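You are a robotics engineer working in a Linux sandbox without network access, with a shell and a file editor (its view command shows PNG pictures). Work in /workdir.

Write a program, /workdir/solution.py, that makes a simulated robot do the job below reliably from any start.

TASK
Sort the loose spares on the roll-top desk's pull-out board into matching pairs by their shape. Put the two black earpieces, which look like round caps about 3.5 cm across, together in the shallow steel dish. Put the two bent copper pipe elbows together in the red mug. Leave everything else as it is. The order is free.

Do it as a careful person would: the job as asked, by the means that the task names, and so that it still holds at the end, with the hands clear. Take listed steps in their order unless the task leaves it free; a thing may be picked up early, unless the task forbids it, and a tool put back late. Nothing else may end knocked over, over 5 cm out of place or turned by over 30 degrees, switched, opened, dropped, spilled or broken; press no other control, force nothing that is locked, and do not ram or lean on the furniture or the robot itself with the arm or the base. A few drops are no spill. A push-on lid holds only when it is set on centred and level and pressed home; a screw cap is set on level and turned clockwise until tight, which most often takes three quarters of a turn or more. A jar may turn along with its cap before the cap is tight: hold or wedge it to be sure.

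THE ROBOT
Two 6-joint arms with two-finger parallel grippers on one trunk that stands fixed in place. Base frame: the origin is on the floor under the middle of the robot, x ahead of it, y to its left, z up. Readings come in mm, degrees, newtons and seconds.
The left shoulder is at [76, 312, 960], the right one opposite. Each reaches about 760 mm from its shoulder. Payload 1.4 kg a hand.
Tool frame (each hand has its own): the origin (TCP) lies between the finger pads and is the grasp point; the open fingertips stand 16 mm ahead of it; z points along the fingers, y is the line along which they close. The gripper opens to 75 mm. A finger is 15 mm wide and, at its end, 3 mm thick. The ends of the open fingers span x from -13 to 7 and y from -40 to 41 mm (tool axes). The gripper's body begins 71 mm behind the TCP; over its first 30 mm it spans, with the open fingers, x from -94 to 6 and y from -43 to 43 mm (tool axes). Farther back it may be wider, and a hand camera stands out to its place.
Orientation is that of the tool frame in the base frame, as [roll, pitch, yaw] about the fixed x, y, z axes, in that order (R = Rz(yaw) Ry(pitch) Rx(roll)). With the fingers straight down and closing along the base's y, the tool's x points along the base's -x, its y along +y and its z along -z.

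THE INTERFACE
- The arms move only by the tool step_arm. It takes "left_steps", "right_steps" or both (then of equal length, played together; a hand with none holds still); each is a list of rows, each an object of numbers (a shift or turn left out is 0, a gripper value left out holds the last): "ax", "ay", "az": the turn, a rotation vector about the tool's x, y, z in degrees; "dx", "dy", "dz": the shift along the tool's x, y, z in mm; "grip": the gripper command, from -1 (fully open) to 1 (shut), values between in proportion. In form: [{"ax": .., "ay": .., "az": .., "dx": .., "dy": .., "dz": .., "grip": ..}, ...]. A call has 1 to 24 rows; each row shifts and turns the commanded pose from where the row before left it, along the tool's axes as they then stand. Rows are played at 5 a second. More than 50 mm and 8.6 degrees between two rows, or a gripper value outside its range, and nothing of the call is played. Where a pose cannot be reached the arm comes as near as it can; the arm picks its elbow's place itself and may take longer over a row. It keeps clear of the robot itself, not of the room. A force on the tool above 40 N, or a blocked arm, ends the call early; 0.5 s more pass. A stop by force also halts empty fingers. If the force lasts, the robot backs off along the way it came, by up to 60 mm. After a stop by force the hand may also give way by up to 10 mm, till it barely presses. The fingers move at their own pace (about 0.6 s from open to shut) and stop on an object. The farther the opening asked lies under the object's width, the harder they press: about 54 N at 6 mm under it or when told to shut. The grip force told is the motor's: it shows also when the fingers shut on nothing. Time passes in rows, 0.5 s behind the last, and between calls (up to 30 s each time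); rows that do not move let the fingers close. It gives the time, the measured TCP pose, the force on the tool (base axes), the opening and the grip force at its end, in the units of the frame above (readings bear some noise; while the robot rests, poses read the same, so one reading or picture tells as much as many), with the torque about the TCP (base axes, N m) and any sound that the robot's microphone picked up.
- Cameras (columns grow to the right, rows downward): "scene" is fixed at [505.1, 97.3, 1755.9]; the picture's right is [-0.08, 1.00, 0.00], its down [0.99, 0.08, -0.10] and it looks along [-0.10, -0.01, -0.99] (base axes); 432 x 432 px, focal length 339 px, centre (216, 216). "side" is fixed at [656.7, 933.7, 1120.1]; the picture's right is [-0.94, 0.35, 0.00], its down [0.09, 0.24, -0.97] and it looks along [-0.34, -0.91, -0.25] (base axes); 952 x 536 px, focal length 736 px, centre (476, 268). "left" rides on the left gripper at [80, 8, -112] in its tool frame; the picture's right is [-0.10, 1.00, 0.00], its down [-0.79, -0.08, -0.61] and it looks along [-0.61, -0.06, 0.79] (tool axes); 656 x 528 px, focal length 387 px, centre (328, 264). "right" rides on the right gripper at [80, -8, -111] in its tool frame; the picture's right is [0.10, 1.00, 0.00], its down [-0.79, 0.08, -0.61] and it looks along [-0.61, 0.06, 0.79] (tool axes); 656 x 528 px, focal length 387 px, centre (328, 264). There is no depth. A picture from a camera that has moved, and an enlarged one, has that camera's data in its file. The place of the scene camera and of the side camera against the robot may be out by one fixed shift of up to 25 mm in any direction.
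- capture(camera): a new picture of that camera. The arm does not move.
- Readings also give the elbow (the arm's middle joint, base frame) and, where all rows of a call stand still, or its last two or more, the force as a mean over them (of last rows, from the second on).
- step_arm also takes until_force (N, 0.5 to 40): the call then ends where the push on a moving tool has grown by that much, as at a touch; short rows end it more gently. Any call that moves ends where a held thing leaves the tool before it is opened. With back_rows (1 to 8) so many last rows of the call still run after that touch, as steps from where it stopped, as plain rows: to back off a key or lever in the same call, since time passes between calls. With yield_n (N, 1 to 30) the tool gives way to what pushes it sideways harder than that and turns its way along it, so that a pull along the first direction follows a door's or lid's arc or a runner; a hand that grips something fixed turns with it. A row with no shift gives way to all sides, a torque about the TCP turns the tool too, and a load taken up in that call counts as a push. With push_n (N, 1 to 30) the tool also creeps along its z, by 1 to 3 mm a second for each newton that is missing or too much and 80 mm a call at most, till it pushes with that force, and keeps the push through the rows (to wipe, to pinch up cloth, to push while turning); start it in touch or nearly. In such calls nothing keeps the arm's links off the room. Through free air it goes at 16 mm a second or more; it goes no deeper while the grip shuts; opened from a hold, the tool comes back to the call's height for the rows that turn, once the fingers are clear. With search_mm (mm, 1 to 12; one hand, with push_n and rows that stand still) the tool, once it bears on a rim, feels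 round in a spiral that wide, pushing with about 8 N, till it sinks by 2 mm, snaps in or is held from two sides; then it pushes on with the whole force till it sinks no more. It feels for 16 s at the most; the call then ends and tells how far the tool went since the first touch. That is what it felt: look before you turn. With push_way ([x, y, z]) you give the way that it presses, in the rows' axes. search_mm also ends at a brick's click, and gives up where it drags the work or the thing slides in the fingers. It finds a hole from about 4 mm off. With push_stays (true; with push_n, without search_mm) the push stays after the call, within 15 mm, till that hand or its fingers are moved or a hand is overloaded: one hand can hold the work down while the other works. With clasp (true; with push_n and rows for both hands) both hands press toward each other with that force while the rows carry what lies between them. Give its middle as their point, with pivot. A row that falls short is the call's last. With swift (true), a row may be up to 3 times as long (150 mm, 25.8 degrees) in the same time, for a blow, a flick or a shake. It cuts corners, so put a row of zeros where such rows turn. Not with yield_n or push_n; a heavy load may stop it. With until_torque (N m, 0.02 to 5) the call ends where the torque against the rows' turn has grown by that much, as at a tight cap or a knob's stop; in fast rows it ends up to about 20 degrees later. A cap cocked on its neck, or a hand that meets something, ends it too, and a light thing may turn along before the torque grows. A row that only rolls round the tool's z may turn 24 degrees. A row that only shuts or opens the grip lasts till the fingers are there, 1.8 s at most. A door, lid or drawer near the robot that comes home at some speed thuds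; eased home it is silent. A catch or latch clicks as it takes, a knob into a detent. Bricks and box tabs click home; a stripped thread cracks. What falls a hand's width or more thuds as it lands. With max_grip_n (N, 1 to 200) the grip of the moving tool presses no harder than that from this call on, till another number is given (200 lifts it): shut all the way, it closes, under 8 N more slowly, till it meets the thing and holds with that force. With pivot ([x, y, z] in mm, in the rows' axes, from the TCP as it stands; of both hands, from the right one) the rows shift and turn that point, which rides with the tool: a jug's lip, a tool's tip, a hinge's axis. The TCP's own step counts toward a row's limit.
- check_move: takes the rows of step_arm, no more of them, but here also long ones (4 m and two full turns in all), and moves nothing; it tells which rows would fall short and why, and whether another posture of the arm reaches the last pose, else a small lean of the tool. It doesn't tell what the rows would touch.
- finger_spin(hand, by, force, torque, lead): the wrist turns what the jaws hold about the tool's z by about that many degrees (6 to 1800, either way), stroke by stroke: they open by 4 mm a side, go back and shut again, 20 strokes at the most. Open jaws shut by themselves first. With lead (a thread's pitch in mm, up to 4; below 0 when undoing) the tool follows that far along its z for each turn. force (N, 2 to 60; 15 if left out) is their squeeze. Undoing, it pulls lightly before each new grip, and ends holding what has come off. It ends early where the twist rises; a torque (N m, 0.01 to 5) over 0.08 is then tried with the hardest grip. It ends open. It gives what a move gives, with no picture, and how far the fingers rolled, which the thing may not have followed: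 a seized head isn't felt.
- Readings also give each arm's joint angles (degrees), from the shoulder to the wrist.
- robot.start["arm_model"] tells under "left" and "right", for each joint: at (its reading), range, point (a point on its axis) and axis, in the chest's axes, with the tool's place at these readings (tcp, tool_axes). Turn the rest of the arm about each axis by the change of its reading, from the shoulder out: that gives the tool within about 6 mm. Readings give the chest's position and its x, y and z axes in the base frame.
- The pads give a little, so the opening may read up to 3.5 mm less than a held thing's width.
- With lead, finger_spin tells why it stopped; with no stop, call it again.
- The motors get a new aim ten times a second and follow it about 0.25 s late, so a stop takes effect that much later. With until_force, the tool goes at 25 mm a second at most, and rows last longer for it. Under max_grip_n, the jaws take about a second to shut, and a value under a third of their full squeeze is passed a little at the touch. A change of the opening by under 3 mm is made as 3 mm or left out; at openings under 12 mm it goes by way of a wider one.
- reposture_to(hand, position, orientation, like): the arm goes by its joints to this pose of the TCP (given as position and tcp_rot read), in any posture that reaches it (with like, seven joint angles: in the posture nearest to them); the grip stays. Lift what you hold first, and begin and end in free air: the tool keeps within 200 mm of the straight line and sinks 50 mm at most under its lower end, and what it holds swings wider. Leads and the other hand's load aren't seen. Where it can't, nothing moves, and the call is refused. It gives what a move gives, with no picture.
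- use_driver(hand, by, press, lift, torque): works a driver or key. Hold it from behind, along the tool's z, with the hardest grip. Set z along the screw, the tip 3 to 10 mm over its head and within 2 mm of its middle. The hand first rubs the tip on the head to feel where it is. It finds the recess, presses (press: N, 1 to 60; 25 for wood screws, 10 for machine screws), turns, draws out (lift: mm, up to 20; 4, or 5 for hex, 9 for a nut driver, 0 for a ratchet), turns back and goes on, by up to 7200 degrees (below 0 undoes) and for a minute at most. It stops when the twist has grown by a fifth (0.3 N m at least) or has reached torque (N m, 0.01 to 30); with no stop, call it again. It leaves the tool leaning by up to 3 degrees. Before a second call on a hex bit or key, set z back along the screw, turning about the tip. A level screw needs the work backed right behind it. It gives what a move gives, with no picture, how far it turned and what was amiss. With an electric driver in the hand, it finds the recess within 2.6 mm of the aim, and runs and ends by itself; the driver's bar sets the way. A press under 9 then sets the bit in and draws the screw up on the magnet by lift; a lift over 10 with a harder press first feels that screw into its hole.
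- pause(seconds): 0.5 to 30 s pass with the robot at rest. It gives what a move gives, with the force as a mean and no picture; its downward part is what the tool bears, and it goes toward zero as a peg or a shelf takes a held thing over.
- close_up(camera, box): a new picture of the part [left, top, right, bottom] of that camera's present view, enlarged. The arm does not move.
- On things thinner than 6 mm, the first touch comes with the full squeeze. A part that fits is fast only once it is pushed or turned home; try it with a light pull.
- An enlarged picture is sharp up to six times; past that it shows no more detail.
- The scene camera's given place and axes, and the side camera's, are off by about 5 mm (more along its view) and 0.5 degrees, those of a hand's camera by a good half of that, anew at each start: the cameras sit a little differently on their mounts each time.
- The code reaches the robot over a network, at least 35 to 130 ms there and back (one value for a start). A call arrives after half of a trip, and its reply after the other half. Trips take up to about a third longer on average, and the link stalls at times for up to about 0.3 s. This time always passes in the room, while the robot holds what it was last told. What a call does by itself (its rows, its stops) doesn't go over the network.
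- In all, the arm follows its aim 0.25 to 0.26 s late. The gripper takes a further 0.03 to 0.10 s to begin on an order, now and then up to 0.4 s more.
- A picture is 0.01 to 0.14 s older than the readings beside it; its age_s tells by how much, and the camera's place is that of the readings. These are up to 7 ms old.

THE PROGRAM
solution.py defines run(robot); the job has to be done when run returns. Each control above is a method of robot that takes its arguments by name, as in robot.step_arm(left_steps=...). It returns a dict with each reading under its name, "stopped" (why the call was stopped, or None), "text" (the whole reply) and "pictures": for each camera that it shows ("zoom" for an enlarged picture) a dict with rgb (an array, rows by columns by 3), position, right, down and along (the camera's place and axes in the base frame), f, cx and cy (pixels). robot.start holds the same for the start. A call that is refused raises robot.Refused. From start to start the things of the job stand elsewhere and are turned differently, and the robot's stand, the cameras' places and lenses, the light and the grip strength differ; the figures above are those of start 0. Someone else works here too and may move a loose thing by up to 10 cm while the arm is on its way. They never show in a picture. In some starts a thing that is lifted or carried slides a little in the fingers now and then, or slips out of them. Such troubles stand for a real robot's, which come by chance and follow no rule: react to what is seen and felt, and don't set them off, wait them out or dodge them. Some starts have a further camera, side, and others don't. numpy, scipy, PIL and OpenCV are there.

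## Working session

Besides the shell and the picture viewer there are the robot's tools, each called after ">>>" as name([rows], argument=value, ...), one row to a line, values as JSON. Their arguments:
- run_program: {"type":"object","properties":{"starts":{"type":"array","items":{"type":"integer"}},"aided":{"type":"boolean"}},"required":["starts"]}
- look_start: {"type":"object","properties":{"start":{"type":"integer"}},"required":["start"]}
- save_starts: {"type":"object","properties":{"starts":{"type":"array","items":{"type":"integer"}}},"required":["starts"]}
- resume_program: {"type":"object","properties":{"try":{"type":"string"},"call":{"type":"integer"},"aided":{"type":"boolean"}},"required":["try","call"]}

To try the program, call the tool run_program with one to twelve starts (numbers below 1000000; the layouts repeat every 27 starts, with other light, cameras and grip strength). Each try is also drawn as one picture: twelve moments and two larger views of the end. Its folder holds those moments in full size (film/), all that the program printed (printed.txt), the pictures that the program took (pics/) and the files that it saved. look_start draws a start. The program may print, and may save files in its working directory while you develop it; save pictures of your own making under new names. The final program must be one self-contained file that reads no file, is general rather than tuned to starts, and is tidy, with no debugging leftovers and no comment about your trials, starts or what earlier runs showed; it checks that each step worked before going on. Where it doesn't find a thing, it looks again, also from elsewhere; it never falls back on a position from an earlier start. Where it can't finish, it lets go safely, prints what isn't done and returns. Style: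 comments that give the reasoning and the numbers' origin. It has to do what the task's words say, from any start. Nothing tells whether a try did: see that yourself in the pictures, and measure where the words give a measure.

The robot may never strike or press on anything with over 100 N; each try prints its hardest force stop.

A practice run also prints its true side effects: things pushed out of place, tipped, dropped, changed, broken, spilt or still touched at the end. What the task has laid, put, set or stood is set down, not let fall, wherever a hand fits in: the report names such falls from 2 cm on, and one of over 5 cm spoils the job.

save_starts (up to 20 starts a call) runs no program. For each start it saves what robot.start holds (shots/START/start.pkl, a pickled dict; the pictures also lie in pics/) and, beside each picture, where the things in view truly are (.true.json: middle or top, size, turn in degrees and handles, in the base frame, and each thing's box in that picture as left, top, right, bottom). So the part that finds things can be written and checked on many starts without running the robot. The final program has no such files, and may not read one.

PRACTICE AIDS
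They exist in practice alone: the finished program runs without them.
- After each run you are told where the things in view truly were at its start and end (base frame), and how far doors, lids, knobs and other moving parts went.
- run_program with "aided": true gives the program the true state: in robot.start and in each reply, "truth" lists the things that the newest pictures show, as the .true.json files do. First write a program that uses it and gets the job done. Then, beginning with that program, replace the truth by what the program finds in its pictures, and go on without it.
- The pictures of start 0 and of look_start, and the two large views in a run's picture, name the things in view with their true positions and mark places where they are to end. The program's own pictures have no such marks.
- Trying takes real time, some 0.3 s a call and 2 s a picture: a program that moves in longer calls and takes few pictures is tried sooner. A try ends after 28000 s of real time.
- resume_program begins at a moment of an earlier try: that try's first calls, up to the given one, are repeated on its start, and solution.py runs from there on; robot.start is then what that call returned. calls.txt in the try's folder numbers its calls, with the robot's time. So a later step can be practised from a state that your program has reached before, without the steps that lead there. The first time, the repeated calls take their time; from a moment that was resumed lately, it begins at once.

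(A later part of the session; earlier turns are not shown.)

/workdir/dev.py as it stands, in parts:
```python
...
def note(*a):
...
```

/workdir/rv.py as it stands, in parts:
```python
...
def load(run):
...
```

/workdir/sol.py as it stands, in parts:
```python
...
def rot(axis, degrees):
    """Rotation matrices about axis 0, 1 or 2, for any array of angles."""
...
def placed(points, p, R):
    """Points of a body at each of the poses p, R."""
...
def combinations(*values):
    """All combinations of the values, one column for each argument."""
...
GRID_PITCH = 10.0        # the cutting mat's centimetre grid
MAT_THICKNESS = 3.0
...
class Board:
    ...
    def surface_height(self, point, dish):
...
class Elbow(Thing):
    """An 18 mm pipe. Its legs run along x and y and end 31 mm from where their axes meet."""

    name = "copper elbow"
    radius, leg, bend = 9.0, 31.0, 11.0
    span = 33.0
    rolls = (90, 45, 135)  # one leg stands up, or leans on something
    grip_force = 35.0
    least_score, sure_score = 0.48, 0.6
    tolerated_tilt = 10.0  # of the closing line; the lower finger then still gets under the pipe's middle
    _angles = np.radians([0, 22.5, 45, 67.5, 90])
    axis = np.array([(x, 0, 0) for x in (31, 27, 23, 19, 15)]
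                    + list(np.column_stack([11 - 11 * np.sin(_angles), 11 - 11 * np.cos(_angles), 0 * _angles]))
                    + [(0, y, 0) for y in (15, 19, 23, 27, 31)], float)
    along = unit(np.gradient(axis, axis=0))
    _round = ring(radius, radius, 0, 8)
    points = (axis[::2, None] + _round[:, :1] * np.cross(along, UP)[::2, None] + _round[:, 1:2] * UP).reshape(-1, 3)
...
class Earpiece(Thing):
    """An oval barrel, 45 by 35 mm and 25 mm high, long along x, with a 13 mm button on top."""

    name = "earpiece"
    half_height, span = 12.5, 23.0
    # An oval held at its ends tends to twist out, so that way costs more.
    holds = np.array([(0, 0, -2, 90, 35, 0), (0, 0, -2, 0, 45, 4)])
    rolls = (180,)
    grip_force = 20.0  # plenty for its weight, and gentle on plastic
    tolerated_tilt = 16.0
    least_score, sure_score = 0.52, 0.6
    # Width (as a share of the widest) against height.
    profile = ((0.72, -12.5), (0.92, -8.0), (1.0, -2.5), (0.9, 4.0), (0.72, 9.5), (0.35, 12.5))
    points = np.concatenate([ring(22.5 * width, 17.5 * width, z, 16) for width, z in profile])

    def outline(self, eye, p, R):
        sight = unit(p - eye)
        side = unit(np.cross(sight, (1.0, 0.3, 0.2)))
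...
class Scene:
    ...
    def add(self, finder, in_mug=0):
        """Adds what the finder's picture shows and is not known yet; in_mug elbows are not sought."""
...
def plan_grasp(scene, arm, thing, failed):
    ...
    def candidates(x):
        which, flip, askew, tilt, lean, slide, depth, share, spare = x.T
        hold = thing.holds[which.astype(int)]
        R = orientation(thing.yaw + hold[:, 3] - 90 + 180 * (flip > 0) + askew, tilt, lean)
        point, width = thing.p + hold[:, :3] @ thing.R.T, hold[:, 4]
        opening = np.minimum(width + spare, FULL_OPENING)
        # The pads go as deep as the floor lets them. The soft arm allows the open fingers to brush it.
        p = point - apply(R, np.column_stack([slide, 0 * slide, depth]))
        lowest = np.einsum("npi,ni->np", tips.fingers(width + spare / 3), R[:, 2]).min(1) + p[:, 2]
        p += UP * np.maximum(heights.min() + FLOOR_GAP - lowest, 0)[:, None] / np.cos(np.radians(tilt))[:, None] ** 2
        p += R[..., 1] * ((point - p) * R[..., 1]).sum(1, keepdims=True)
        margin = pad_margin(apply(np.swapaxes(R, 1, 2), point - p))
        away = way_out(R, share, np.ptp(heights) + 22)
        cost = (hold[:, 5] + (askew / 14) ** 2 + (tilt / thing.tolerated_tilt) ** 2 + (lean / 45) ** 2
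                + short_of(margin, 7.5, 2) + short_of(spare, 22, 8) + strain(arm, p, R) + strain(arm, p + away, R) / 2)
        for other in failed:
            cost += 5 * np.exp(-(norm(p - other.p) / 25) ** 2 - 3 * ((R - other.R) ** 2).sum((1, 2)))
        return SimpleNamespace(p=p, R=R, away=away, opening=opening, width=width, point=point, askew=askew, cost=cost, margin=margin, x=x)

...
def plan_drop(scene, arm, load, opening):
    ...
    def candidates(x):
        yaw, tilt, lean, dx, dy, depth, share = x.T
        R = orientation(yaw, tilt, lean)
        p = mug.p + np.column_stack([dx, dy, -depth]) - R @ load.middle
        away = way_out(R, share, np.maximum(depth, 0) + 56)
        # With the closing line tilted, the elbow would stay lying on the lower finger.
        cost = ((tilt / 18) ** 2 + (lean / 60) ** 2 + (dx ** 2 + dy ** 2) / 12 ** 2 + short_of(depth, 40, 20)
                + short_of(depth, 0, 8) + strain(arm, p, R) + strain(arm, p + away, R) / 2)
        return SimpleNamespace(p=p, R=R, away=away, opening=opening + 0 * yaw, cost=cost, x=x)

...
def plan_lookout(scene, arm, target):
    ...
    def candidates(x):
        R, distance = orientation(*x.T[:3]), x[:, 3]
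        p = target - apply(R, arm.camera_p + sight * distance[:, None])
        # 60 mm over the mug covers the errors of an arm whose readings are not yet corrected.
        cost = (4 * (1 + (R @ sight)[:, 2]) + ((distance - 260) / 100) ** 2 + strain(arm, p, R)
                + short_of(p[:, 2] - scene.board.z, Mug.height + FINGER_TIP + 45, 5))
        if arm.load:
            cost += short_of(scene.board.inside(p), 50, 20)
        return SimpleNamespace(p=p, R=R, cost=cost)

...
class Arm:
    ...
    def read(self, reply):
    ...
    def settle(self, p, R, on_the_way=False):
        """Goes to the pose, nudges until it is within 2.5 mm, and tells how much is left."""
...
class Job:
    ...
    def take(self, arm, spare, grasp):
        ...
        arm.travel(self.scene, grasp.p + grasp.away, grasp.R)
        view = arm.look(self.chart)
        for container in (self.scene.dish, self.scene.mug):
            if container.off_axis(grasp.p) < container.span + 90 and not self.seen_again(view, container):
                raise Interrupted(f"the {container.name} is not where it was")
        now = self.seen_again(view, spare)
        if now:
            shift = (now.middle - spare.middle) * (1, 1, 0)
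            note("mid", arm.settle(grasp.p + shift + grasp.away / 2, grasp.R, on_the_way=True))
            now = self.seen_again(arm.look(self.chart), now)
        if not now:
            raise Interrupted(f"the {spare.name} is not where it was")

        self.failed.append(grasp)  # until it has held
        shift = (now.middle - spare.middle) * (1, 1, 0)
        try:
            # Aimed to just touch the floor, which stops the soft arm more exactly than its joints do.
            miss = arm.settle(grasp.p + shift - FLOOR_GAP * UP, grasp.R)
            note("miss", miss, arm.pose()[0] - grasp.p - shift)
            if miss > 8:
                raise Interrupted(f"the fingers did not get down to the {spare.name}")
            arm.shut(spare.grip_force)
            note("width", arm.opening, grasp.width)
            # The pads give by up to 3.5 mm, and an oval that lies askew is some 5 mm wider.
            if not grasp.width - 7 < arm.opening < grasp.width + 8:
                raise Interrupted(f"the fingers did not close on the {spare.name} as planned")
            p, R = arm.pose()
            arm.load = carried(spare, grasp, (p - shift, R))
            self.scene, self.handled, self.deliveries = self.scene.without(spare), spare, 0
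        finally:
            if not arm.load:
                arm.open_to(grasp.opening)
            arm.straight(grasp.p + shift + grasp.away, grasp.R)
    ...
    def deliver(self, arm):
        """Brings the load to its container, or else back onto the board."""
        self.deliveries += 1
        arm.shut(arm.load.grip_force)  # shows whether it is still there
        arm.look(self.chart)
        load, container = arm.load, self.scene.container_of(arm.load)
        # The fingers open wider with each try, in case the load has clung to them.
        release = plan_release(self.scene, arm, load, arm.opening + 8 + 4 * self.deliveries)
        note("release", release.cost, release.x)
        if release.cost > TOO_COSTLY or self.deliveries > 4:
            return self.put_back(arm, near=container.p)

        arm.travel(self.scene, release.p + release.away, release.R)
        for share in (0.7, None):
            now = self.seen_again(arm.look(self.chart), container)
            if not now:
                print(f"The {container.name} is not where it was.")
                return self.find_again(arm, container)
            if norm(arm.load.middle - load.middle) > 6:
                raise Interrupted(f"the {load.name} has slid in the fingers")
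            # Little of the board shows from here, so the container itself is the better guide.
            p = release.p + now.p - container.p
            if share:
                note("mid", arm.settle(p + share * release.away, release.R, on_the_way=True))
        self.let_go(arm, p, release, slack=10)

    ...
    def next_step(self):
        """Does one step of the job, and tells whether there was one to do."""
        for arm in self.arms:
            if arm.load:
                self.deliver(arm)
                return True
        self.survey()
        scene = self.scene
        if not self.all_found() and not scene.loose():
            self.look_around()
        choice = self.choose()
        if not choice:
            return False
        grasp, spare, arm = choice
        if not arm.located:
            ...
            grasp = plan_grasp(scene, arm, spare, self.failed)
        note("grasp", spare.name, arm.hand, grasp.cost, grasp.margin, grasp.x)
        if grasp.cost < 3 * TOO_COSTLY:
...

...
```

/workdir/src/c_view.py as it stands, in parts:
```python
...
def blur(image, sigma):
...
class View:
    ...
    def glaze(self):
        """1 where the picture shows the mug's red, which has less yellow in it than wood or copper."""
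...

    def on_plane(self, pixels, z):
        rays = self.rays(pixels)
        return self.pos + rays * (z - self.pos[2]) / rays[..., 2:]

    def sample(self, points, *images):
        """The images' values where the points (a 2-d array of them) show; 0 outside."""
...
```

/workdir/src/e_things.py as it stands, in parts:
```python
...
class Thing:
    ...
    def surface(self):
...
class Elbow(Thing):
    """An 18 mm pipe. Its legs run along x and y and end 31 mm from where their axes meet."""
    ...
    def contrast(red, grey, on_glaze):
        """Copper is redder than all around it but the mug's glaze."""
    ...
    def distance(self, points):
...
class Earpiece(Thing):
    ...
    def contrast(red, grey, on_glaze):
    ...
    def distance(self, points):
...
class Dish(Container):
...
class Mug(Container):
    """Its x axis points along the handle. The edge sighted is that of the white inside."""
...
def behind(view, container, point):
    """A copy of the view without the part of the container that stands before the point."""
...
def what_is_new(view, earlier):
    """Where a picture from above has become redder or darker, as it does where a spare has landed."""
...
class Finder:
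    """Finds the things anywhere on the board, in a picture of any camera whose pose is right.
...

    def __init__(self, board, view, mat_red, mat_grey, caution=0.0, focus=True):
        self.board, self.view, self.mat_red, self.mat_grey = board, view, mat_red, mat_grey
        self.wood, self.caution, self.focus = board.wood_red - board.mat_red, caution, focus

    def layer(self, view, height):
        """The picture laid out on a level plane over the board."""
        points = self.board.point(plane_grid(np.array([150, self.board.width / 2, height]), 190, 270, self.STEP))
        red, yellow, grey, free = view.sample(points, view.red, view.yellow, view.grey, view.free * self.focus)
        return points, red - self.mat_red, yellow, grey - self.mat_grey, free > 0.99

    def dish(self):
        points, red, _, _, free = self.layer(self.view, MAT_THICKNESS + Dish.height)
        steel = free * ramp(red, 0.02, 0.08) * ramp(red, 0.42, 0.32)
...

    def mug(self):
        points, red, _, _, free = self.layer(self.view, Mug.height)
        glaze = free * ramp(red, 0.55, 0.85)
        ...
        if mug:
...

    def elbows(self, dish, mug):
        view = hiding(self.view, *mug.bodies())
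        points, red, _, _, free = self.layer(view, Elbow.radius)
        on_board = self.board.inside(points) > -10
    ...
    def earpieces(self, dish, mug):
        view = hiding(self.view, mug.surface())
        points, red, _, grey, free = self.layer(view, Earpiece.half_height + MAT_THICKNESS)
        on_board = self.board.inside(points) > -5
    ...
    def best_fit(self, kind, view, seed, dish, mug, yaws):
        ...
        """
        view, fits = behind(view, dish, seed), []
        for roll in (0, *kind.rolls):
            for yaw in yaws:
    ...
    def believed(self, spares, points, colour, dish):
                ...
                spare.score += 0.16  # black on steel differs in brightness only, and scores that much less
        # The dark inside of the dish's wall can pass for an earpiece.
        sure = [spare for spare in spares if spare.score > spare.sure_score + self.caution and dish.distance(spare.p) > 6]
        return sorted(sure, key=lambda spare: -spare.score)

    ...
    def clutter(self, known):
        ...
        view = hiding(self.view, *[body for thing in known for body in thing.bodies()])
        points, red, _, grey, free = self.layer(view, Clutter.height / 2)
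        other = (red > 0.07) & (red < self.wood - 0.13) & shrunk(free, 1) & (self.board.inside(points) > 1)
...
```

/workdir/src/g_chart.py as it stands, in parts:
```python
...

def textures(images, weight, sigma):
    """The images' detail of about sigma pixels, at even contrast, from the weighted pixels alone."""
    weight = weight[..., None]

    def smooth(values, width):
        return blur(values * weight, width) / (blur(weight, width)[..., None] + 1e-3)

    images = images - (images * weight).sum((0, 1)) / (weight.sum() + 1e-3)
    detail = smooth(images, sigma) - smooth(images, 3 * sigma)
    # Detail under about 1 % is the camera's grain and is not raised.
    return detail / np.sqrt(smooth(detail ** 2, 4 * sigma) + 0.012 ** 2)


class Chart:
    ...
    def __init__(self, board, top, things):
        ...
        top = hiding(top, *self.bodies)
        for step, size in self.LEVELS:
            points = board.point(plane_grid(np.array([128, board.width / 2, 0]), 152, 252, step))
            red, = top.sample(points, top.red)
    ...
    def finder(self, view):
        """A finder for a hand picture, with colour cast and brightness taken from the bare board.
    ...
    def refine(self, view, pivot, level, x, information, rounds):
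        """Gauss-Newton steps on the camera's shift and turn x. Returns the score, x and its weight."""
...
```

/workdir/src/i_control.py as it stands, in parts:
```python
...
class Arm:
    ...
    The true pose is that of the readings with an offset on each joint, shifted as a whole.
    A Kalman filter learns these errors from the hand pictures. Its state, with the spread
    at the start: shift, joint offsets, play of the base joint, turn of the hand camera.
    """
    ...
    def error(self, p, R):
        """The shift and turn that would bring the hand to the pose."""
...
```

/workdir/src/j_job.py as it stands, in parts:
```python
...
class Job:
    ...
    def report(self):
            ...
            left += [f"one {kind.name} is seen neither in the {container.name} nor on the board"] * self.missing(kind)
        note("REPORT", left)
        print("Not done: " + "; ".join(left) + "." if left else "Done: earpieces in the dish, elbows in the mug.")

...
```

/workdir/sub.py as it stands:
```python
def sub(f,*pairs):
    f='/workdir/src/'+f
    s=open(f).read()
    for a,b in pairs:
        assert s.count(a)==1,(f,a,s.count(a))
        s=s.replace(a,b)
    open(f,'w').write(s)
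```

View /workdir/v/a.png

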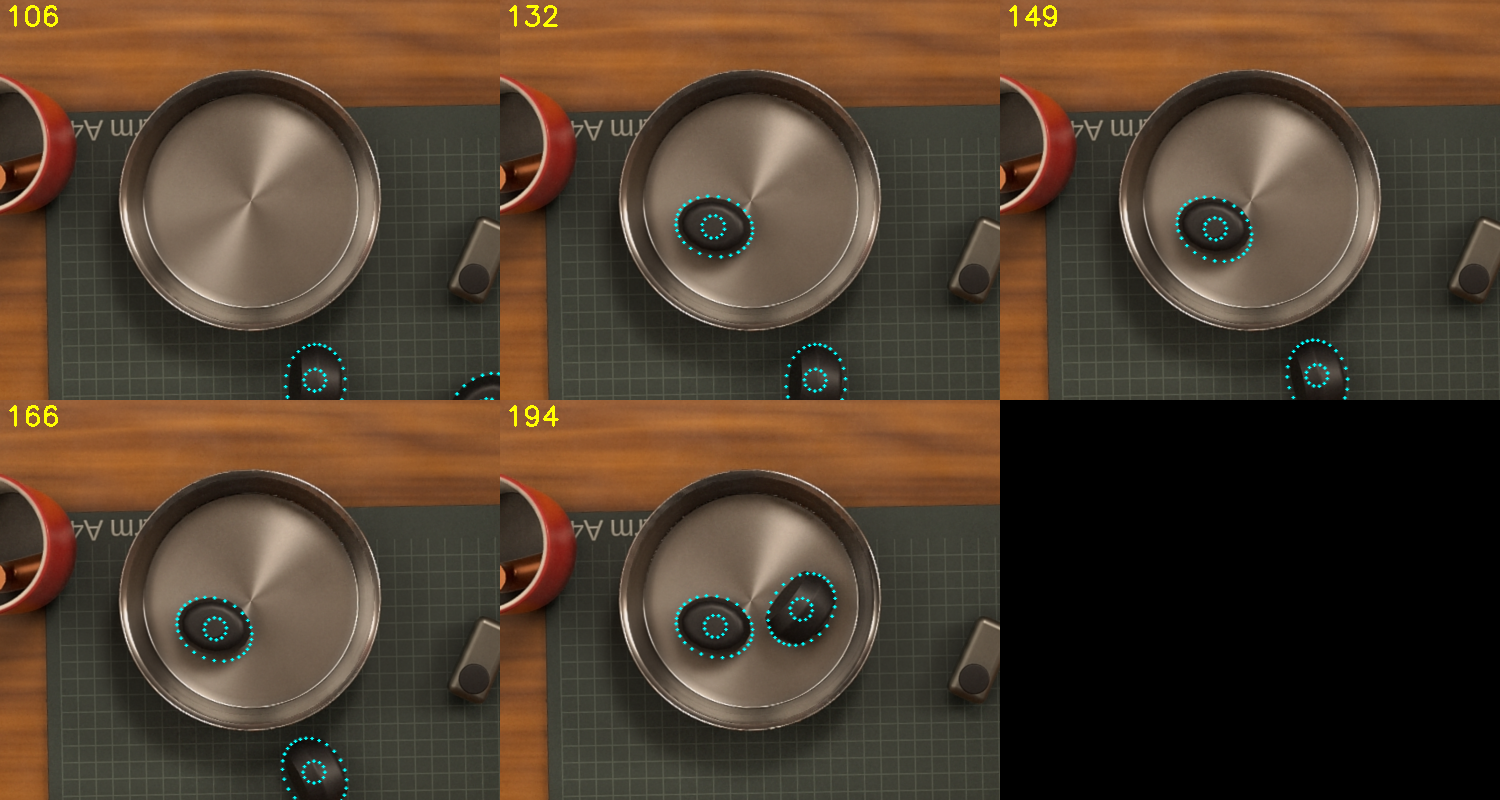

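```bash
cd /workdir && python3 - <<'E'
from sub import sub
sub('e_things.py',
('''    grip_force = 35.0
''','''    grip_force = 35.0  # copper takes it, and it keeps the overhanging leg from swinging down
    narrower = 7.0     # than planned, in a good grip: twice the give of the pads
'''),
('''    rolls = (180,)
    grip_force = 20.0  # plenty for its weight, and gentle on plastic
''','''    rolls = (180,)     # upside down, where the button does not show
    grip_force = 20.0  # plenty for its weight, and gentle on plastic
    narrower = 13.0    # on its side it is 10 mm narrower than upright
'''))
sub('j_job.py',
('''            # The pads give by up to 3.5 mm, and an oval that lies askew is some 5 mm wider.
            if not grasp.width - 7 < arm.opening < grasp.width + 8:''','''            # A thing that lies askew between the pads is some 5 mm wider.
            if not grasp.width - spare.narrower < arm.opening < grasp.width + 8:'''),
('''note("mid", arm.settle(grasp.p + shift + grasp.away / 2, grasp.R, on_the_way=True))''','''arm.settle(grasp.p + shift + grasp.away / 2, grasp.R, on_the_way=True)'''),
('''note("mid", arm.settle(p + share * release.away, release.R, on_the_way=True))''','''arm.settle(p + share * release.away, release.R, on_the_way=True)'''),
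('release.cost, release.x)\n        if release.cost > TOO','release.cost)\n        if release.cost > TOO'),
('release.cost, release.x)\n        if release.cost > OUT','release.cost)\n        if release.cost > OUT'),
('grasp.cost, grasp.margin, grasp.x)','grasp.cost)'),
)
import re
s=open('src/h_plan.py').read().replace(', margin=margin, x=x)',')').replace(', cost=cost, x=x)',', cost=cost)');open('src/h_plan.py','w').write(s)
E
cat > fin.sh <<'E'
cd /workdir && python3 build.py && grep -v '^ *note(' sol.py > final.py && python3 -c "import final"
E
sh fin.sh; awk 'length>120{print FILENAME":"FNR": "length": "$0}' final.py; python3 -m pyflakes final.py 2>&1 | head; python3 - <<'E'
import ast,collections,re
s=open('/workdir/final.py').read();t=ast.parse(s)
names=collections.Counter(re.findall(r'[A-Za-z_]\w*',re.sub(r'#.*','',s)))
d=set()
for n in ast.walk(t):
    if isinstance(n,(ast.FunctionDef,ast.ClassDef)): d.add(n.name)
    if isinstance(n,ast.Name) and isinstance(n.ctx,ast.Store): d.add(n.id)
    if isinstance(n,ast.Attribute) and isinstance(n.ctx,ast.Store): d.add(n.attr)
print([k for k in d if names[k]<2])
for f in ast.walk(t):
    if isinstance(f,ast.FunctionDef):
        st={n.id for n in ast.walk(f) if isinstance(n,ast.Name) and isinstance(n.ctx,ast.Store)}|{a.arg for a in f.args.args}
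        ld={n.id for n in ast.walk(f) if isinstance(n,ast.Name) and isinstance(n.ctx,ast.Load)}
        if st-ld-{'_','self'}: print(f.name,st-ld-{'_','self'})
E
```

```text
final.py:751: 122:     return max((thing for thing in things if thing.score > thing.sure_score), key=lambda thing: thing.score, default=None)
final.py:811: 134:             glaze, = view.sample(placed(mug.loop, mug.p[None], rot(2, yaws)), np.where(view.free > 0, view.glaze(), np.float32(0.25)))
final.py:844: 131:                 spare.p = np.append((seed - spare.middle)[:2], self.board.surface_height(seed, dish) - spare.surface()[:, 2].min())
final.py:862: 122:         sure = [spare for spare in spares if spare.score > spare.sure_score + self.caution and dish.distance(spare.p) > 6]
final.py:950: 124:             J = np.concatenate([slope, np.radians(np.cross(near[used][:, None] - pivot - x[:3], slope))], -1).reshape(-1, 6)
final.py:952: 136:             unlike = blur((own - charted) ** 2 * weight[..., None], 4 * size / step) / (blur(weight, 4 * size / step)[..., None] + 1e-3)
final.py:977: 126:             fits = sorted((self.refine(view, pivot, level, x, information, rounds) for x in guesses), key=merit, reverse=True)
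final.py:984: 122:             hops = GRID_PITCH * combinations((0, -1, 1), (0, -1, 1))[1:] @ np.pad(self.board.R[:, :2].T, ((0, 0), (0, 3)))
final.py:1091: 121:         promising = np.argsort(first * np.random.default_rng(1).uniform(0.2, 1, len(x)))[:1000 if len(x) > 1000 else 300]
final.py:1492: 121:         steps = np.linalg.solve(columns @ np.swapaxes(columns, 1, 2) + 0.3 * np.eye(6), columns @ error[:, None])[..., 0]
final.py:1596: 122:             scene.add(Finder(board, top, board.mat_red, board.mat_grey, -0.25, what_is_new(top, self.first)), self.in_mug)
python3.13: No module named pyflakes
['on_plane']
contrast {'grey'}
contrast {'on_glaze'}
outline {'R', 'eye'}
contrast {'on_glaze'}
contrast {'grey', 'on_glaze'}
clutter {'grey'}
__init__ {'size'}
outline {'eye'}
contrast {'on_glaze'}
```

```bash
cd /workdir && python3 - <<'E'
from sub import sub
sub('c_view.py',('''    def on_plane(self, pixels, z):
        rays = self.rays(pixels)
        return self.pos + rays * (z - self.pos[2]) / rays[..., 2:]

''',''))
sub('e_things.py',
('''    return max((thing for thing in things if thing.score > thing.sure_score), key=lambda thing: thing.score, default=None)
''','''    sure = [thing for thing in things if thing.score > thing.sure_score]
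    return max(sure, key=lambda thing: thing.score, default=None)
'''),
('''        red, yellow, grey, free = view.sample(points, view.red, view.yellow, view.grey, view.free * self.focus)
        return points, red - self.mat_red, yellow, grey - self.mat_grey, free > 0.99
''','''        red, grey, free = view.sample(points, view.red, view.grey, view.free * self.focus)
        return points, red - self.mat_red, grey - self.mat_grey, free > 0.99
'''),
('points, red, _, _, free = self.layer(self.view, MAT_THICKNESS + Dish.height)','points, red, _, free = self.layer(self.view, MAT_THICKNESS + Dish.height)'),
('points, red, _, _, free = self.layer(self.view, Mug.height)','points, red, _, free = self.layer(self.view, Mug.height)'),
('points, red, _, _, free = self.layer(view, Elbow.radius)','points, red, _, free = self.layer(view, Elbow.radius)'),
('points, red, _, grey, free = self.layer(view, Earpiece','points, red, grey, free = self.layer(view, Earpiece'),
('points, red, _, grey, free = self.layer(view, Clutter','points, red, _, free = self.layer(view, Clutter'),
('''            glaze, = view.sample(placed(mug.loop, mug.p[None], rot(2, yaws)), np.where(view.free > 0, view.glaze(), np.float32(0.25)))
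''','''            glaze, = view.sample(placed(mug.loop, mug.p[None], rot(2, yaws)),
                                 np.where(view.free > 0, view.glaze(), np.float32(0.25)))
'''),
('''        view, fits = behind(view, dish, seed), []
''','''        view, floor, fits = behind(view, dish, seed), self.board.surface_height(seed, dish), []
'''),
('self.board.surface_height(seed, dish) - spare.surface()','floor - spare.surface()'),
('''        # The dark inside of the dish's wall can pass for an earpiece.
        sure = [spare for spare in spares if spare.score > spare.sure_score + self.caution and dish.distance(spare.p) > 6]
''','''        sure = [spare for spare in spares if spare.score > spare.sure_score + self.caution
                and dish.distance(spare.p) > 6]  # the dark inside of the dish's wall can pass for an earpiece
'''),
)
sub('g_chart.py',
('''        for step, size in self.LEVELS:
''','''        for step, _ in self.LEVELS:
'''),
('''def textures(images, weight, sigma):
    """The images' detail of about sigma pixels, at even contrast, from the weighted pixels alone."""
    weight = weight[..., None]

    def smooth(values, width):
        return blur(values * weight, width) / (blur(weight, width)[..., None] + 1e-3)

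    images = images - (images * weight).sum((0, 1)) / (weight.sum() + 1e-3)
    detail = smooth(images, sigma) - smooth(images, 3 * sigma)
    # Detail under about 1 % is the camera's grain and is not raised.
    return detail / np.sqrt(smooth(detail ** 2, 4 * sigma) + 0.012 ** 2)
''','''def smoothed(images, weight, sigma):
    """The images blurred, from the weighted pixels alone."""
    return blur(images * weight[..., None], sigma) / (blur(weight, sigma)[..., None] + 1e-3)


def textures(images, weight, sigma):
    """The images' detail of about sigma pixels, at even contrast."""
    images = images - (images * weight[..., None]).sum((0, 1)) / (weight.sum() + 1e-3)
    detail = smoothed(images, weight, sigma) - smoothed(images, weight, 3 * sigma)
    # Detail under about 1 % is the camera's grain and is not raised.
    return detail / np.sqrt(smoothed(detail ** 2, weight, 4 * sigma) + 0.012 ** 2)
'''),
('''            J = np.concatenate([slope, np.radians(np.cross(near[used][:, None] - pivot - x[:3], slope))], -1).reshape(-1, 6)
''','''            lever = near[used][:, None] - pivot - x[:3]
            J = np.concatenate([slope, np.radians(np.cross(lever, slope))], -1).reshape(-1, 6)
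'''),
('''blur((own - charted) ** 2 * weight[..., None], 4 * size / step) / (blur(weight, 4 * size / step)[..., None] + 1e-3)''','''smoothed((own - charted) ** 2, weight, 4 * size / step)'''),
('''            fits = sorted((self.refine(view, pivot, level, x, information, rounds) for x in guesses), key=merit, reverse=True)
''','''            fits = [self.refine(view, pivot, level, x, information, rounds) for x in guesses]
            fits.sort(key=merit, reverse=True)
'''),
('''            hops = GRID_PITCH * combinations((0, -1, 1), (0, -1, 1))[1:] @ np.pad(self.board.R[:, :2].T, ((0, 0), (0, 3)))
            fits += [self.refine(view, pivot, 2, guesses[0] + hop, information, 12) for hop in hops]
''','''            hops = GRID_PITCH * combinations((0, -1, 1), (0, -1, 1))[1:] @ self.board.R[:, :2].T
            fits += [self.refine(view, pivot, 2, guesses[0] + (*hop, 0, 0, 0), information, 12) for hop in hops]
'''),
)
sub('h_plan.py',
('''        promising = np.argsort(first * np.random.default_rng(1).uniform(0.2, 1, len(x)))[:1000 if len(x) > 1000 else 300]
''','''        noise = np.random.default_rng(1).uniform(0.2, 1, len(x))
        promising = np.argsort(first * noise)[:1000 if len(x) > 1000 else 300]
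'''))
sub('i_control.py',
('''        steps = np.linalg.solve(columns @ np.swapaxes(columns, 1, 2) + 0.3 * np.eye(6), columns @ error[:, None])[..., 0]
''','''        damped = columns @ np.swapaxes(columns, 1, 2) + 0.3 * np.eye(6)
        steps = np.linalg.solve(damped, columns @ error[:, None])[..., 0]
'''),
('with the spread\n    at the start: shift','with its first\n    spread: shift'),
)
sub('j_job.py',
('''            scene.add(Finder(board, top, board.mat_red, board.mat_grey, -0.25, what_is_new(top, self.first)), self.in_mug)
''','''            finder.caution, finder.focus = -0.25, what_is_new(top, self.first)
            scene.add(finder, self.in_mug)
'''),
('''        note("REPORT", left)
''','''        left += [f"the {arm.hand} hand found no place for its {arm.load.name}" for arm in self.arms if arm.load]
        note("REPORT", left)
'''))
sub('e_things.py',('''caution=0.0, focus=True):
        self.board, self.view, self.mat_red, self.mat_grey = board, view, mat_red, mat_grey
        self.wood, self.caution, self.focus = board.wood_red - board.mat_red, caution, focus
''','''caution=0.0):
        self.board, self.view, self.mat_red, self.mat_grey = board, view, mat_red, mat_grey
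        self.wood, self.caution, self.focus = board.wood_red - board.mat_red, caution, view.free > 0
'''))
E
grep -n "rays(" src/*.py; grep -n "yellow" src/*.py; sh fin.sh; awk 'length>120{print FILENAME":"FNR": "length": "$0}' final.py; wc -l final.py; python3 ft5.py 014 | cut -c1-200
```

```text
src/c_view.py:72:    def rays(self, pixels):
src/c_view.py:39:    "yellow" = log(G / B) tells copper from the mug's glaze, "grey" is the log of the
src/c_view.py:54:        self.yellow = np.log(smooth[..., 1] / smooth[..., 2])
src/c_view.py:59:        """1 where the picture shows the mug's red, which has less yellow in it than wood or copper."""
src/c_view.py:60:        return ramp(self.red - self.yellow, 0.35, 0.6)
1830 final.py
copper elbow 44 [('0.72', '19:25 r0'), ('0.74', '19:53 r0'), ('0.74', '19:10 r0'), ('0.74', '13:10 r0'), ('0.74', '15:37 r0'), ('0.75', '13:47 r0'), ('0.75', '15:10 r0'), ('0.77', '15:37 r90'), ('0.77
   false [('0.56', '25:60 r90'), ('0.54', '15:10 r90'), ('0.51', '42:10 r0'), ('0.46', '13:116 r0'), ('0.46', '13:84 r0')]
earpiece 90 [('0.75', '36:42 r0'), ('0.76', '36:10 r0'), ('0.77', '36:74 r0'), ('0.82', '50:107 r0'), ('0.82', '50:43 r0'), ('0.82', '50:79 r0'), ('0.82', '50:10 r0'), ('0.83', '42:43 r0'), ('0.83', '
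   false [('0.47', '23:43 r0'), ('0.45', '23:10 r0'), ('0.45', '23:74 r0'), ('0.45', '40:77 r0'), ('0.45', '40:45 r0')]
earpiece* 36 [('0.86', '50:137 r180'), ('0.89', '15:129 r180'), ('0.90', '52:106 r0'), ('0.90', '52:132 r0'), ('0.90', '13:147 r0'), ('0.91', '16:158 r180'), ('0.92', '23:108 r180'), ('0.92', '36:132 
   false [('0.45', '36:132 r180'), ('0.19', '42:106 r0'), ('0.18', '50:107 r180'), ('0.18', '50:107 r180'), ('0.17', '52:106 r180')]
```

```bash
cd /workdir && python3 - <<'E'
from sub import sub
sub('c_view.py',('''    def rays(self, pixels):
        xy = (pixels - self.centre) / self.f
        return np.concatenate([xy, np.ones_like(xy[..., :1])], -1) @ self.R.T

''',''))
E
sh fin.sh && cp final.py solution.py && grep -n "note\|truth\|open(\|pickle" solution.py
```

```text
(no output)
```

>>> run_program(starts=[100,101,102,103,104,105,106,107,108,109,110,111], aided=false)

```text
start 100: the program ran to its end; ended at 329 s after 149 calls; force stops 0; side effects: none; picture: runs/017_start100/film.png
truly, at the start (base frame, mm): earpiece middle [646.0, 170.0, 750.0], turned -150.0 degrees; steel parts dish middle [525.0, 33.0, 759.0], turned 180.0 degrees; earpiece middle [635.0, 127.0, 751.0], turned -150.0 degrees; copper elbow middle [529.0, 228.0, 744.0], turned 73.0 degrees; mug middle [495.0, -129.0, 783.0], turned -90.0 degrees; copper elbow middle [578.0, -113.0, 744.0], turned 180.0 degrees; black desk chair backrest middle [207.0, 655.0, 742.0], turned to -0.0 degrees (shut 0.0, open 18.0)
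truly, at the end (base frame, mm): earpiece middle [549.0, 48.0, 764.0], turned -110.0 degrees; steel parts dish middle [525.0, 32.0, 759.0], turned 180.0 degrees; earpiece middle [498.0, 30.0, 765.0], turned -102.0 degrees; copper elbow middle [495.0, -118.0, 752.0], turned 100.0 degrees; mug middle [495.0, -130.0, 783.0], turned -90.0 degrees; copper elbow middle [484.0, -118.0, 781.0], turned -25.0 degrees; black desk chair backrest middle [207.0, 655.0, 742.0], turned to -0.0 degrees (shut 0.0, open 18.0)
truly, parts that move: black desk chair backrest turns from 0 (shut) to 18 (open) degrees: -0 at the start, -0 to -0 on the way, -0 at the end; roll-top desk right writing board slides from 0 (shut) to 320 (open) mm: 300 at the start, 300 to 300 on the way, 300 at the end
Trying again: the earpiece is not where it was.
Done: earpieces in the dish, elbows in the mug.

start 101: the program ran to its end; ended at 284 s after 138 calls; force stops 0; side effects: none; picture: runs/017_start101/film.png
truly, at the start (base frame, mm): earpiece middle [696.0, 120.0, 750.0], turned -150.0 degrees; steel parts dish middle [575.0, -17.0, 759.0], turned 180.0 degrees; earpiece middle [685.0, 77.0, 751.0], turned -150.0 degrees; copper elbow middle [558.0, 199.0, 744.0], turned -47.0 degrees; mug middle [551.0, -173.0, 784.0], turned -176.0 degrees; copper elbow middle [693.0, -179.0, 744.0], turned -93.0 degrees; case opener middle [610.0, 117.0, 747.0], turned 155.0 degrees
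truly, at the end (base frame, mm): earpiece middle [550.0, -31.0, 764.0], turned 160.0 degrees; steel parts dish middle [575.0, -18.0, 759.0], turned -180.0 degrees; earpiece middle [603.0, -20.0, 765.0], turned -137.0 degrees; copper elbow middle [565.0, -175.0, 752.0], turned -145.0 degrees; mug middle [552.0, -173.0, 784.0], turned -175.0 degrees; copper elbow middle [573.0, -186.0, 769.0], turned 144.0 degrees; black desk chair backrest middle [257.0, 605.0, 742.0], turned to -0.0 degrees (shut 0.0, open 18.0)
truly, parts that move: black desk chair backrest turns from 0 (shut) to 18 (open) degrees: -0 at the start, -0 to -0 on the way, -0 at the end; roll-top desk right writing board slides from 0 (shut) to 320 (open) mm: 300 at the start, 300 to 300 on the way, 300 at the end
Done: earpieces in the dish, elbows in the mug.

start 102: the program ran to its end; ended at 284 s after 127 calls; force stops 0; side effects: none; picture: runs/017_start102/film.png
truly, at the start (base frame, mm): earpiece middle [596.0, 220.0, 750.0], turned -150.0 degrees; steel parts dish middle [475.0, 83.0, 759.0], turned 180.0 degrees; earpiece middle [585.0, 177.0, 751.0], turned -150.0 degrees; copper elbow middle [422.0, 299.0, 744.0], turned 88.0 degrees; mug middle [445.0, -79.0, 783.0], turned -90.0 degrees; copper elbow middle [527.0, -74.0, 744.0], turned -161.0 degrees; black desk chair backrest middle [157.0, 705.0, 742.0], turned to -0.0 degrees (shut 0.0, open 18.0); work mat middle [520.0, 105.0, 736.0], turned -179.0 degrees
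truly, at the end (base frame, mm): earpiece middle [494.0, 104.0, 764.0], turned -81.0 degrees; steel parts dish middle [475.0, 82.0, 759.0], turned 180.0 degrees; earpiece middle [468.0, 53.0, 765.0], turned -173.0 degrees; copper elbow middle [446.0, -62.0, 753.0], turned 94.0 degrees; mug middle [445.0, -80.0, 783.0], turned -90.0 degrees; copper elbow middle [431.0, -65.0, 781.0], turned -93.0 degrees; case opener middle [510.0, 217.0, 747.0], turned 155.0 degrees
truly, parts that move: black desk chair backrest turns from 0 (shut) to 18 (open) degrees: -0 at the start, -0 to -0 on the way, -0 at the end; roll-top desk right writing board slides from 0 (shut) to 320 (open) mm: 300 at the start, 299.8 to 300 on the way, 299.8 at the end
Done: earpieces in the dish, elbows in the mug.

start 103: the program ran to its end; ended at 280 s after 128 calls; force stops 0; side effects: none; picture: runs/017_start103/film.png
truly, at the start (base frame, mm): earpiece middle [647.0, 220.0, 750.0], turned -150.0 degrees; steel parts dish middle [525.0, 82.0, 759.0], turned 180.0 degrees; earpiece middle [635.0, 177.0, 751.0], turned -150.0 degrees; copper elbow middle [531.0, 287.0, 744.0], turned -55.0 degrees; mug middle [495.0, -80.0, 783.0], turned -90.0 degrees; copper elbow middle [572.0, -70.0, 744.0], turned 175.0 degrees; case opener middle [560.0, 217.0, 747.0], turned 155.0 degrees; work mat middle [570.0, 105.0, 736.0], turned -179.0 degrees; wristwatch middle [638.0, 306.0, 741.0], turned -140.0 degrees
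truly, at the end (base frame, mm): earpiece middle [510.0, 57.0, 764.0], turned 149.0 degrees; steel parts dish middle [525.0, 82.0, 759.0], turned 180.0 degrees; earpiece middle [552.0, 92.0, 765.0], turned -104.0 degrees; copper elbow middle [498.0, -59.0, 753.0], turned -158.0 degrees; mug middle [495.0, -80.0, 783.0], turned -90.0 degrees; copper elbow middle [502.0, -70.0, 781.0], turned -41.0 degrees; case opener middle [560.0, 217.0, 747.0], turned 155.0 degrees
truly, parts that move: roll-top desk right writing board slides from 0 (shut) to 320 (open) mm: 300 at the start, 299.9 to 300 on the way, 300 at the end
Done: earpieces in the dish, elbows in the mug.

start 104: the program ran to its end; ended at 316 s after 145 calls; force stops 0; side effects: none; picture: runs/017_start104/film.png
truly, at the start (base frame, mm): earpiece middle [647.0, 170.0, 750.0], turned -150.0 degrees; steel parts dish middle [525.0, 32.0, 759.0], turned 180.0 degrees; earpiece middle [635.0, 127.0, 751.0], turned -150.0 degrees; copper elbow middle [536.0, 229.0, 744.0], turned 70.0 degrees; mug middle [471.0, -96.0, 785.0], turned 180.0 degrees; copper elbow middle [598.0, -150.0, 744.0], turned 71.0 degrees; case opener middle [560.0, 167.0, 747.0], turned 155.0 degrees; work mat middle [570.0, 55.0, 736.0], turned -179.0 degrees
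truly, at the end (base frame, mm): earpiece middle [513.0, 8.0, 764.0], turned 143.0 degrees; steel parts dish middle [525.0, 32.0, 759.0], turned 180.0 degrees; earpiece middle [548.0, 48.0, 765.0], turned -127.0 degrees; copper elbow middle [494.0, -94.0, 754.0], turned 109.0 degrees; mug middle [471.0, -97.0, 785.0], turned 180.0 degrees; copper elbow middle [493.0, -95.0, 772.0], turned -52.0 degrees; black desk chair backrest middle [207.0, 655.0, 742.0], turned to -0.0 degrees (shut 0.0, open 18.0)
truly, parts that move: black desk chair backrest turns from 0 (shut) to 18 (open) degrees: -0 at the start, -0 to -0 on the way, -0 at the end; roll-top desk right writing board slides from 0 (shut) to 320 (open) mm: 300 at the start, 299.9 to 300 on the way, 299.9 at the end
Trying again: the copper elbow is not where it was.
Done: earpieces in the dish, elbows in the mug.

start 105: the program ran to its end; ended at 302 s after 129 calls; force stops 0; side effects: none; picture: runs/017_start105/film.png
truly, at the start (base frame, mm): earpiece middle [647.0, 170.0, 750.0], turned -150.0 degrees; steel parts dish middle [525.0, 32.0, 759.0], turned 180.0 degrees; earpiece middle [635.0, 127.0, 751.0], turned -150.0 degrees; copper elbow middle [517.0, 253.0, 744.0], turned 20.0 degrees; mug middle [514.0, -134.0, 783.0], turned -84.0 degrees; copper elbow middle [641.0, -144.0, 744.0], turned 102.0 degrees; case opener middle [560.0, 167.0, 747.0], turned 155.0 degrees; work mat middle [570.0, 55.0, 736.0], turned -179.0 degrees
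truly, at the end (base frame, mm): earpiece middle [531.0, 59.0, 764.0], turned -93.0 degrees; steel parts dish middle [525.0, 32.0, 759.0], turned -180.0 degrees; earpiece middle [531.0, 2.0, 765.0], turned -127.0 degrees; copper elbow middle [496.0, -109.0, 764.0], turned -105.0 degrees; mug middle [514.0, -134.0, 783.0], turned -84.0 degrees; copper elbow middle [521.0, -121.0, 763.0], turned 74.0 degrees; black desk chair backrest middle [207.0, 655.0, 742.0], turned to -0.0 degrees (shut 0.0, open 18.0)
truly, parts that move: black desk chair backrest turns from 0 (shut) to 18 (open) degrees: -0 at the start, -0 to -0 on the way, -0 at the end; roll-top desk right writing board slides from 0 (shut) to 320 (open) mm: 300 at the start, 299.9 to 300 on the way, 299.9 at the end
Done: earpieces in the dish, elbows in the mug.

start 106: the program ran to its end; ended at 312 s after 147 calls; force stops 0; side effects: none; picture: runs/017_start106/film.png
truly, at the start (base frame, mm): earpiece middle [647.0, 170.0, 750.0], turned -150.0 degrees; steel parts dish middle [525.0, 32.0, 759.0], turned 180.0 degrees; earpiece middle [635.0, 127.0, 751.0], turned -150.0 degrees; copper elbow middle [490.0, 244.0, 744.0], turned -39.0 degrees; mug middle [464.0, -124.0, 783.0], turned -87.0 degrees; copper elbow middle [631.0, -136.0, 744.0], turned -60.0 degrees; case opener middle [560.0, 167.0, 747.0], turned 155.0 degrees; work mat middle [570.0, 55.0, 736.0], turned -179.0 degrees
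truly, at the end (base frame, mm): earpiece middle [549.0, 20.0, 764.0], turned -126.0 degrees; steel parts dish middle [525.0, 32.0, 759.0], turned 180.0 degrees; earpiece middle [502.0, 16.0, 765.0], turned -158.0 degrees; copper elbow middle [465.0, -103.0, 753.0], turned -88.0 degrees; mug middle [465.0, -124.0, 783.0], turned -87.0 degrees; copper elbow middle [469.0, -105.0, 771.0], turned -5.0 degrees; black desk chair backrest middle [207.0, 655.0, 742.0], turned to -0.0 degrees (shut 0.0, open 18.0)
truly, parts that move: black desk chair backrest turns from 0 (shut) to 18 (open) degrees: -0 at the start, -0 to -0 on the way, -0 at the end; roll-top desk right writing board slides from 0 (shut) to 320 (open) mm: 300 at the start, 299.9 to 300 on the way, 299.9 at the end; roll-top desk right top drawer slides from 0 (shut) to 400 (open) mm: 0 at the start, 0 to 0 on the way, 0 at the end
Trying again: the earpiece is not where it was.
Done: earpieces in the dish, elbows in the mug.

start 107: the program ran to its end; ended at 406 s after 182 calls; force stops 0; side effects: none; picture: runs/017_start107/film.png
truly, at the start (base frame, mm): earpiece middle [747.0, 170.0, 750.0], turned -150.0 degrees; steel parts dish middle [625.0, 32.0, 759.0], turned 180.0 degrees; earpiece middle [735.0, 127.0, 751.0], turned -150.0 degrees; copper elbow middle [631.0, 245.0, 744.0], turned -103.0 degrees; mug middle [562.0, -125.0, 783.0], turned -78.0 degrees; copper elbow middle [747.0, -137.0, 744.0], turned 25.0 degrees; black desk chair backrest middle [307.0, 655.0, 742.0], turned to -0.0 degrees (shut 0.0, open 18.0)
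truly, at the end (base frame, mm): earpiece middle [643.0, 55.0, 764.0], turned 175.0 degrees; steel parts dish middle [625.0, 32.0, 759.0], turned -180.0 degrees; earpiece middle [617.0, 11.0, 765.0], turned -180.0 degrees; copper elbow middle [554.0, -110.0, 753.0], turned -87.0 degrees; mug middle [562.0, -126.0, 783.0], turned -78.0 degrees; copper elbow middle [562.0, -100.0, 779.0], turned 178.0 degrees; black desk chair backrest middle [307.0, 655.0, 742.0], turned to -0.0 degrees (shut 0.0, open 18.0)
truly, parts that move: black desk chair backrest turns from 0 (shut) to 18 (open) degrees: -0 at the start, -0 to -0 on the way, -0 at the end; roll-top desk right writing board slides from 0 (shut) to 320 (open) mm: 300 at the start, 299.9 to 300 on the way, 299.9 at the end; roll-top desk right top drawer slides from 0 (shut) to 400 (open) mm: 0 at the start, 0 to 0 on the way, 0 at the end
Trying again: the copper elbow is not where it was.
Not done: one copper elbow is seen neither in the red mug nor on the board.

start 108: the program ran to its end; ended at 327 s after 153 calls; force stops 0; side effects: none; picture: runs/017_start108/film.png
truly, at the start (base frame, mm): earpiece middle [646.0, 170.0, 750.0], turned -150.0 degrees; steel parts dish middle [525.0, 32.0, 759.0], turned 180.0 degrees; earpiece middle [635.0, 127.0, 751.0], turned -150.0 degrees; copper elbow middle [520.0, 233.0, 744.0], turned -28.0 degrees; mug middle [441.0, -114.0, 783.0], turned -168.0 degrees; copper elbow middle [652.0, -160.0, 744.0], turned 179.0 degrees; case opener middle [560.0, 167.0, 747.0], turned 155.0 degrees; work mat middle [570.0, 55.0, 736.0], turned -179.0 degrees
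truly, at the end (base frame, mm): earpiece middle [540.0, 57.0, 764.0], turned -124.0 degrees; steel parts dish middle [526.0, 32.0, 759.0], turned -180.0 degrees; earpiece middle [531.0, 4.0, 765.0], turned -104.0 degrees; copper elbow middle [447.0, -109.0, 763.0], turned -99.0 degrees; mug middle [442.0, -114.0, 783.0], turned -169.0 degrees; copper elbow middle [449.0, -99.0, 797.0], turned 7.0 degrees; black desk chair backrest middle [207.0, 655.0, 742.0], turned to -0.0 degrees (shut 0.0, open 18.0)
truly, parts that move: black desk chair backrest turns from 0 (shut) to 18 (open) degrees: -0 at the start, -0 to -0 on the way, -0 at the end; roll-top desk right writing board slides from 0 (shut) to 320 (open) mm: 300 at the start, 299.6 to 300 on the way, 299.6 at the end; roll-top desk right top drawer slides from 0 (shut) to 400 (open) mm: 0 at the start, 0 to 0 on the way, 0 at the end
Trying again: the copper elbow has slid in the fingers.
Done: earpieces in the dish, elbows in the mug.

start 109: the program ran to its end; ended at 220 s after 84 calls; force stops 0; side effects: mug tipped; mug was pushed out of place; picture: runs/017_start109/film.png
truly, at the start (base frame, mm): earpiece middle [597.0, 220.0, 750.0], turned -150.0 degrees; steel parts dish middle [475.0, 82.0, 759.0], turned 180.0 degrees; earpiece middle [585.0, 177.0, 751.0], turned -150.0 degrees; copper elbow middle [503.0, 283.0, 744.0], turned -160.0 degrees; mug middle [445.0, -80.0, 783.0], turned -90.0 degrees; copper elbow middle [580.0, -67.0, 744.0], turned -50.0 degrees; case opener middle [510.0, 217.0, 747.0], turned 155.0 degrees; work mat middle [520.0, 105.0, 736.0], turned -179.0 degrees; wristwatch middle [588.0, 306.0, 741.0], turned -140.0 degrees; roll-top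 desk right writing board middle [588.0, 92.0, 725.0], slid to 300.0 (shut 0.0, open 320.0); link tool middle [613.0, 110.0, 744.0], turned 180.0 degrees
truly, at the end (base frame, mm): earpiece middle [597.0, 220.0, 750.0], turned -150.0 degrees; steel parts dish middle [475.0, 82.0, 759.0], turned 180.0 degrees; earpiece middle [585.0, 177.0, 751.0], turned -150.0 degrees; copper elbow middle [504.0, 275.0, 744.0], turned -102.0 degrees; mug middle [496.0, -126.0, 764.0], turned -135.0 degrees; copper elbow middle [580.0, -67.0, 744.0], turned -50.0 degrees; case opener middle [510.0, 217.0, 747.0], turned 155.0 degrees
truly, parts that move: roll-top desk right writing board slides from 0 (shut) to 320 (open) mm: 300 at the start, 299.9 to 300 on the way, 299.9 at the end
The red mug is not where it was.
Not done: the red mug was not found; one copper elbow is seen neither in the red mug nor on the board; one copper elbow is seen neither in the red mug nor on the board; one earpiece is seen neither in the steel dish nor on the board; one earpiece is seen neither in the steel dish nor on the board.

start 110: the program ran to its end; ended at 289 s after 135 calls; force stops 0; side effects: none; picture: runs/017_start110/film.png
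truly, at the start (base frame, mm): earpiece middle [647.0, 170.0, 750.0], turned -150.0 degrees; steel parts dish middle [525.0, 32.0, 759.0], turned 180.0 degrees; earpiece middle [635.0, 127.0, 751.0], turned -150.0 degrees; copper elbow middle [513.0, 251.0, 744.0], turned -66.0 degrees; mug middle [469.0, -126.0, 783.0], turned -110.0 degrees; copper elbow middle [632.0, -151.0, 744.0], turned 71.0 degrees; case opener middle [560.0, 167.0, 747.0], turned 155.0 degrees; work mat middle [570.0, 55.0, 736.0], turned -179.0 degrees
truly, at the end (base frame, mm): earpiece middle [519.0, 4.0, 764.0], turned -155.0 degrees; steel parts dish middle [526.0, 32.0, 759.0], turned 180.0 degrees; earpiece middle [549.0, 50.0, 765.0], turned -131.0 degrees; copper elbow middle [471.0, -109.0, 753.0], turned -134.0 degrees; mug middle [470.0, -126.0, 783.0], turned -110.0 degrees; copper elbow middle [485.0, -108.0, 779.0], turned 129.0 degrees; black desk chair backrest middle [207.0, 655.0, 742.0], turned to -0.0 degrees (shut 0.0, open 18.0)
truly, parts that move: black desk chair backrest turns from 0 (shut) to 18 (open) degrees: -0 at the start, -0 to -0 on the way, -0 at the end; roll-top desk right writing board slides from 0 (shut) to 320 (open) mm: 300 at the start, 299.7 to 300 on the way, 299.7 at the end; roll-top desk right top drawer slides from 0 (shut) to 400 (open) mm: 0 at the start, 0 to 0 on the way, 0 at the end
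Done: earpieces in the dish, elbows in the mug.

start 111: the program ran to its end; ended at 290 s after 136 calls; force stops 0; side effects: none; picture: runs/017_start111/film.png
truly, at the start (base frame, mm): earpiece middle [696.0, 120.0, 750.0], turned -150.0 degrees; steel parts dish middle [575.0, -18.0, 759.0], turned 180.0 degrees; earpiece middle [685.0, 77.0, 751.0], turned -150.0 degrees; copper elbow middle [540.0, 176.0, 744.0], turned -95.0 degrees; mug middle [498.0, -171.0, 783.0], turned -102.0 degrees; copper elbow middle [625.0, -176.0, 744.0], turned 155.0 degrees; case opener middle [610.0, 117.0, 747.0], turned 155.0 degrees
truly, at the end (base frame, mm): earpiece middle [577.0, 12.0, 764.0], turned -82.0 degrees; steel parts dish middle [576.0, -18.0, 759.0], turned -180.0 degrees; earpiece middle [600.0, -36.0, 765.0], turned -104.0 degrees; copper elbow middle [501.0, -154.0, 753.0], turned 132.0 degrees; mug middle [498.0, -171.0, 783.0], turned -102.0 degrees; copper elbow middle [502.0, -152.0, 771.0], turned 28.0 degrees; black desk chair backrest middle [257.0, 605.0, 742.0], turned to -0.0 degrees (shut 0.0, open 18.0)
truly, parts that move: black desk chair backrest turns from 0 (shut) to 18 (open) degrees: -0 at the start, -0 to -0 on the way, -0 at the end; roll-top desk right writing board slides from 0 (shut) to 320 (open) mm: 300 at the start, 299.9 to 300 on the way, 299.9 at the end; roll-top desk right top drawer slides from 0 (shut) to 400 (open) mm: 0 at the start, 0 to 0 on the way, 0 at the end
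Done: earpieces in the dish, elbows in the mug.
```

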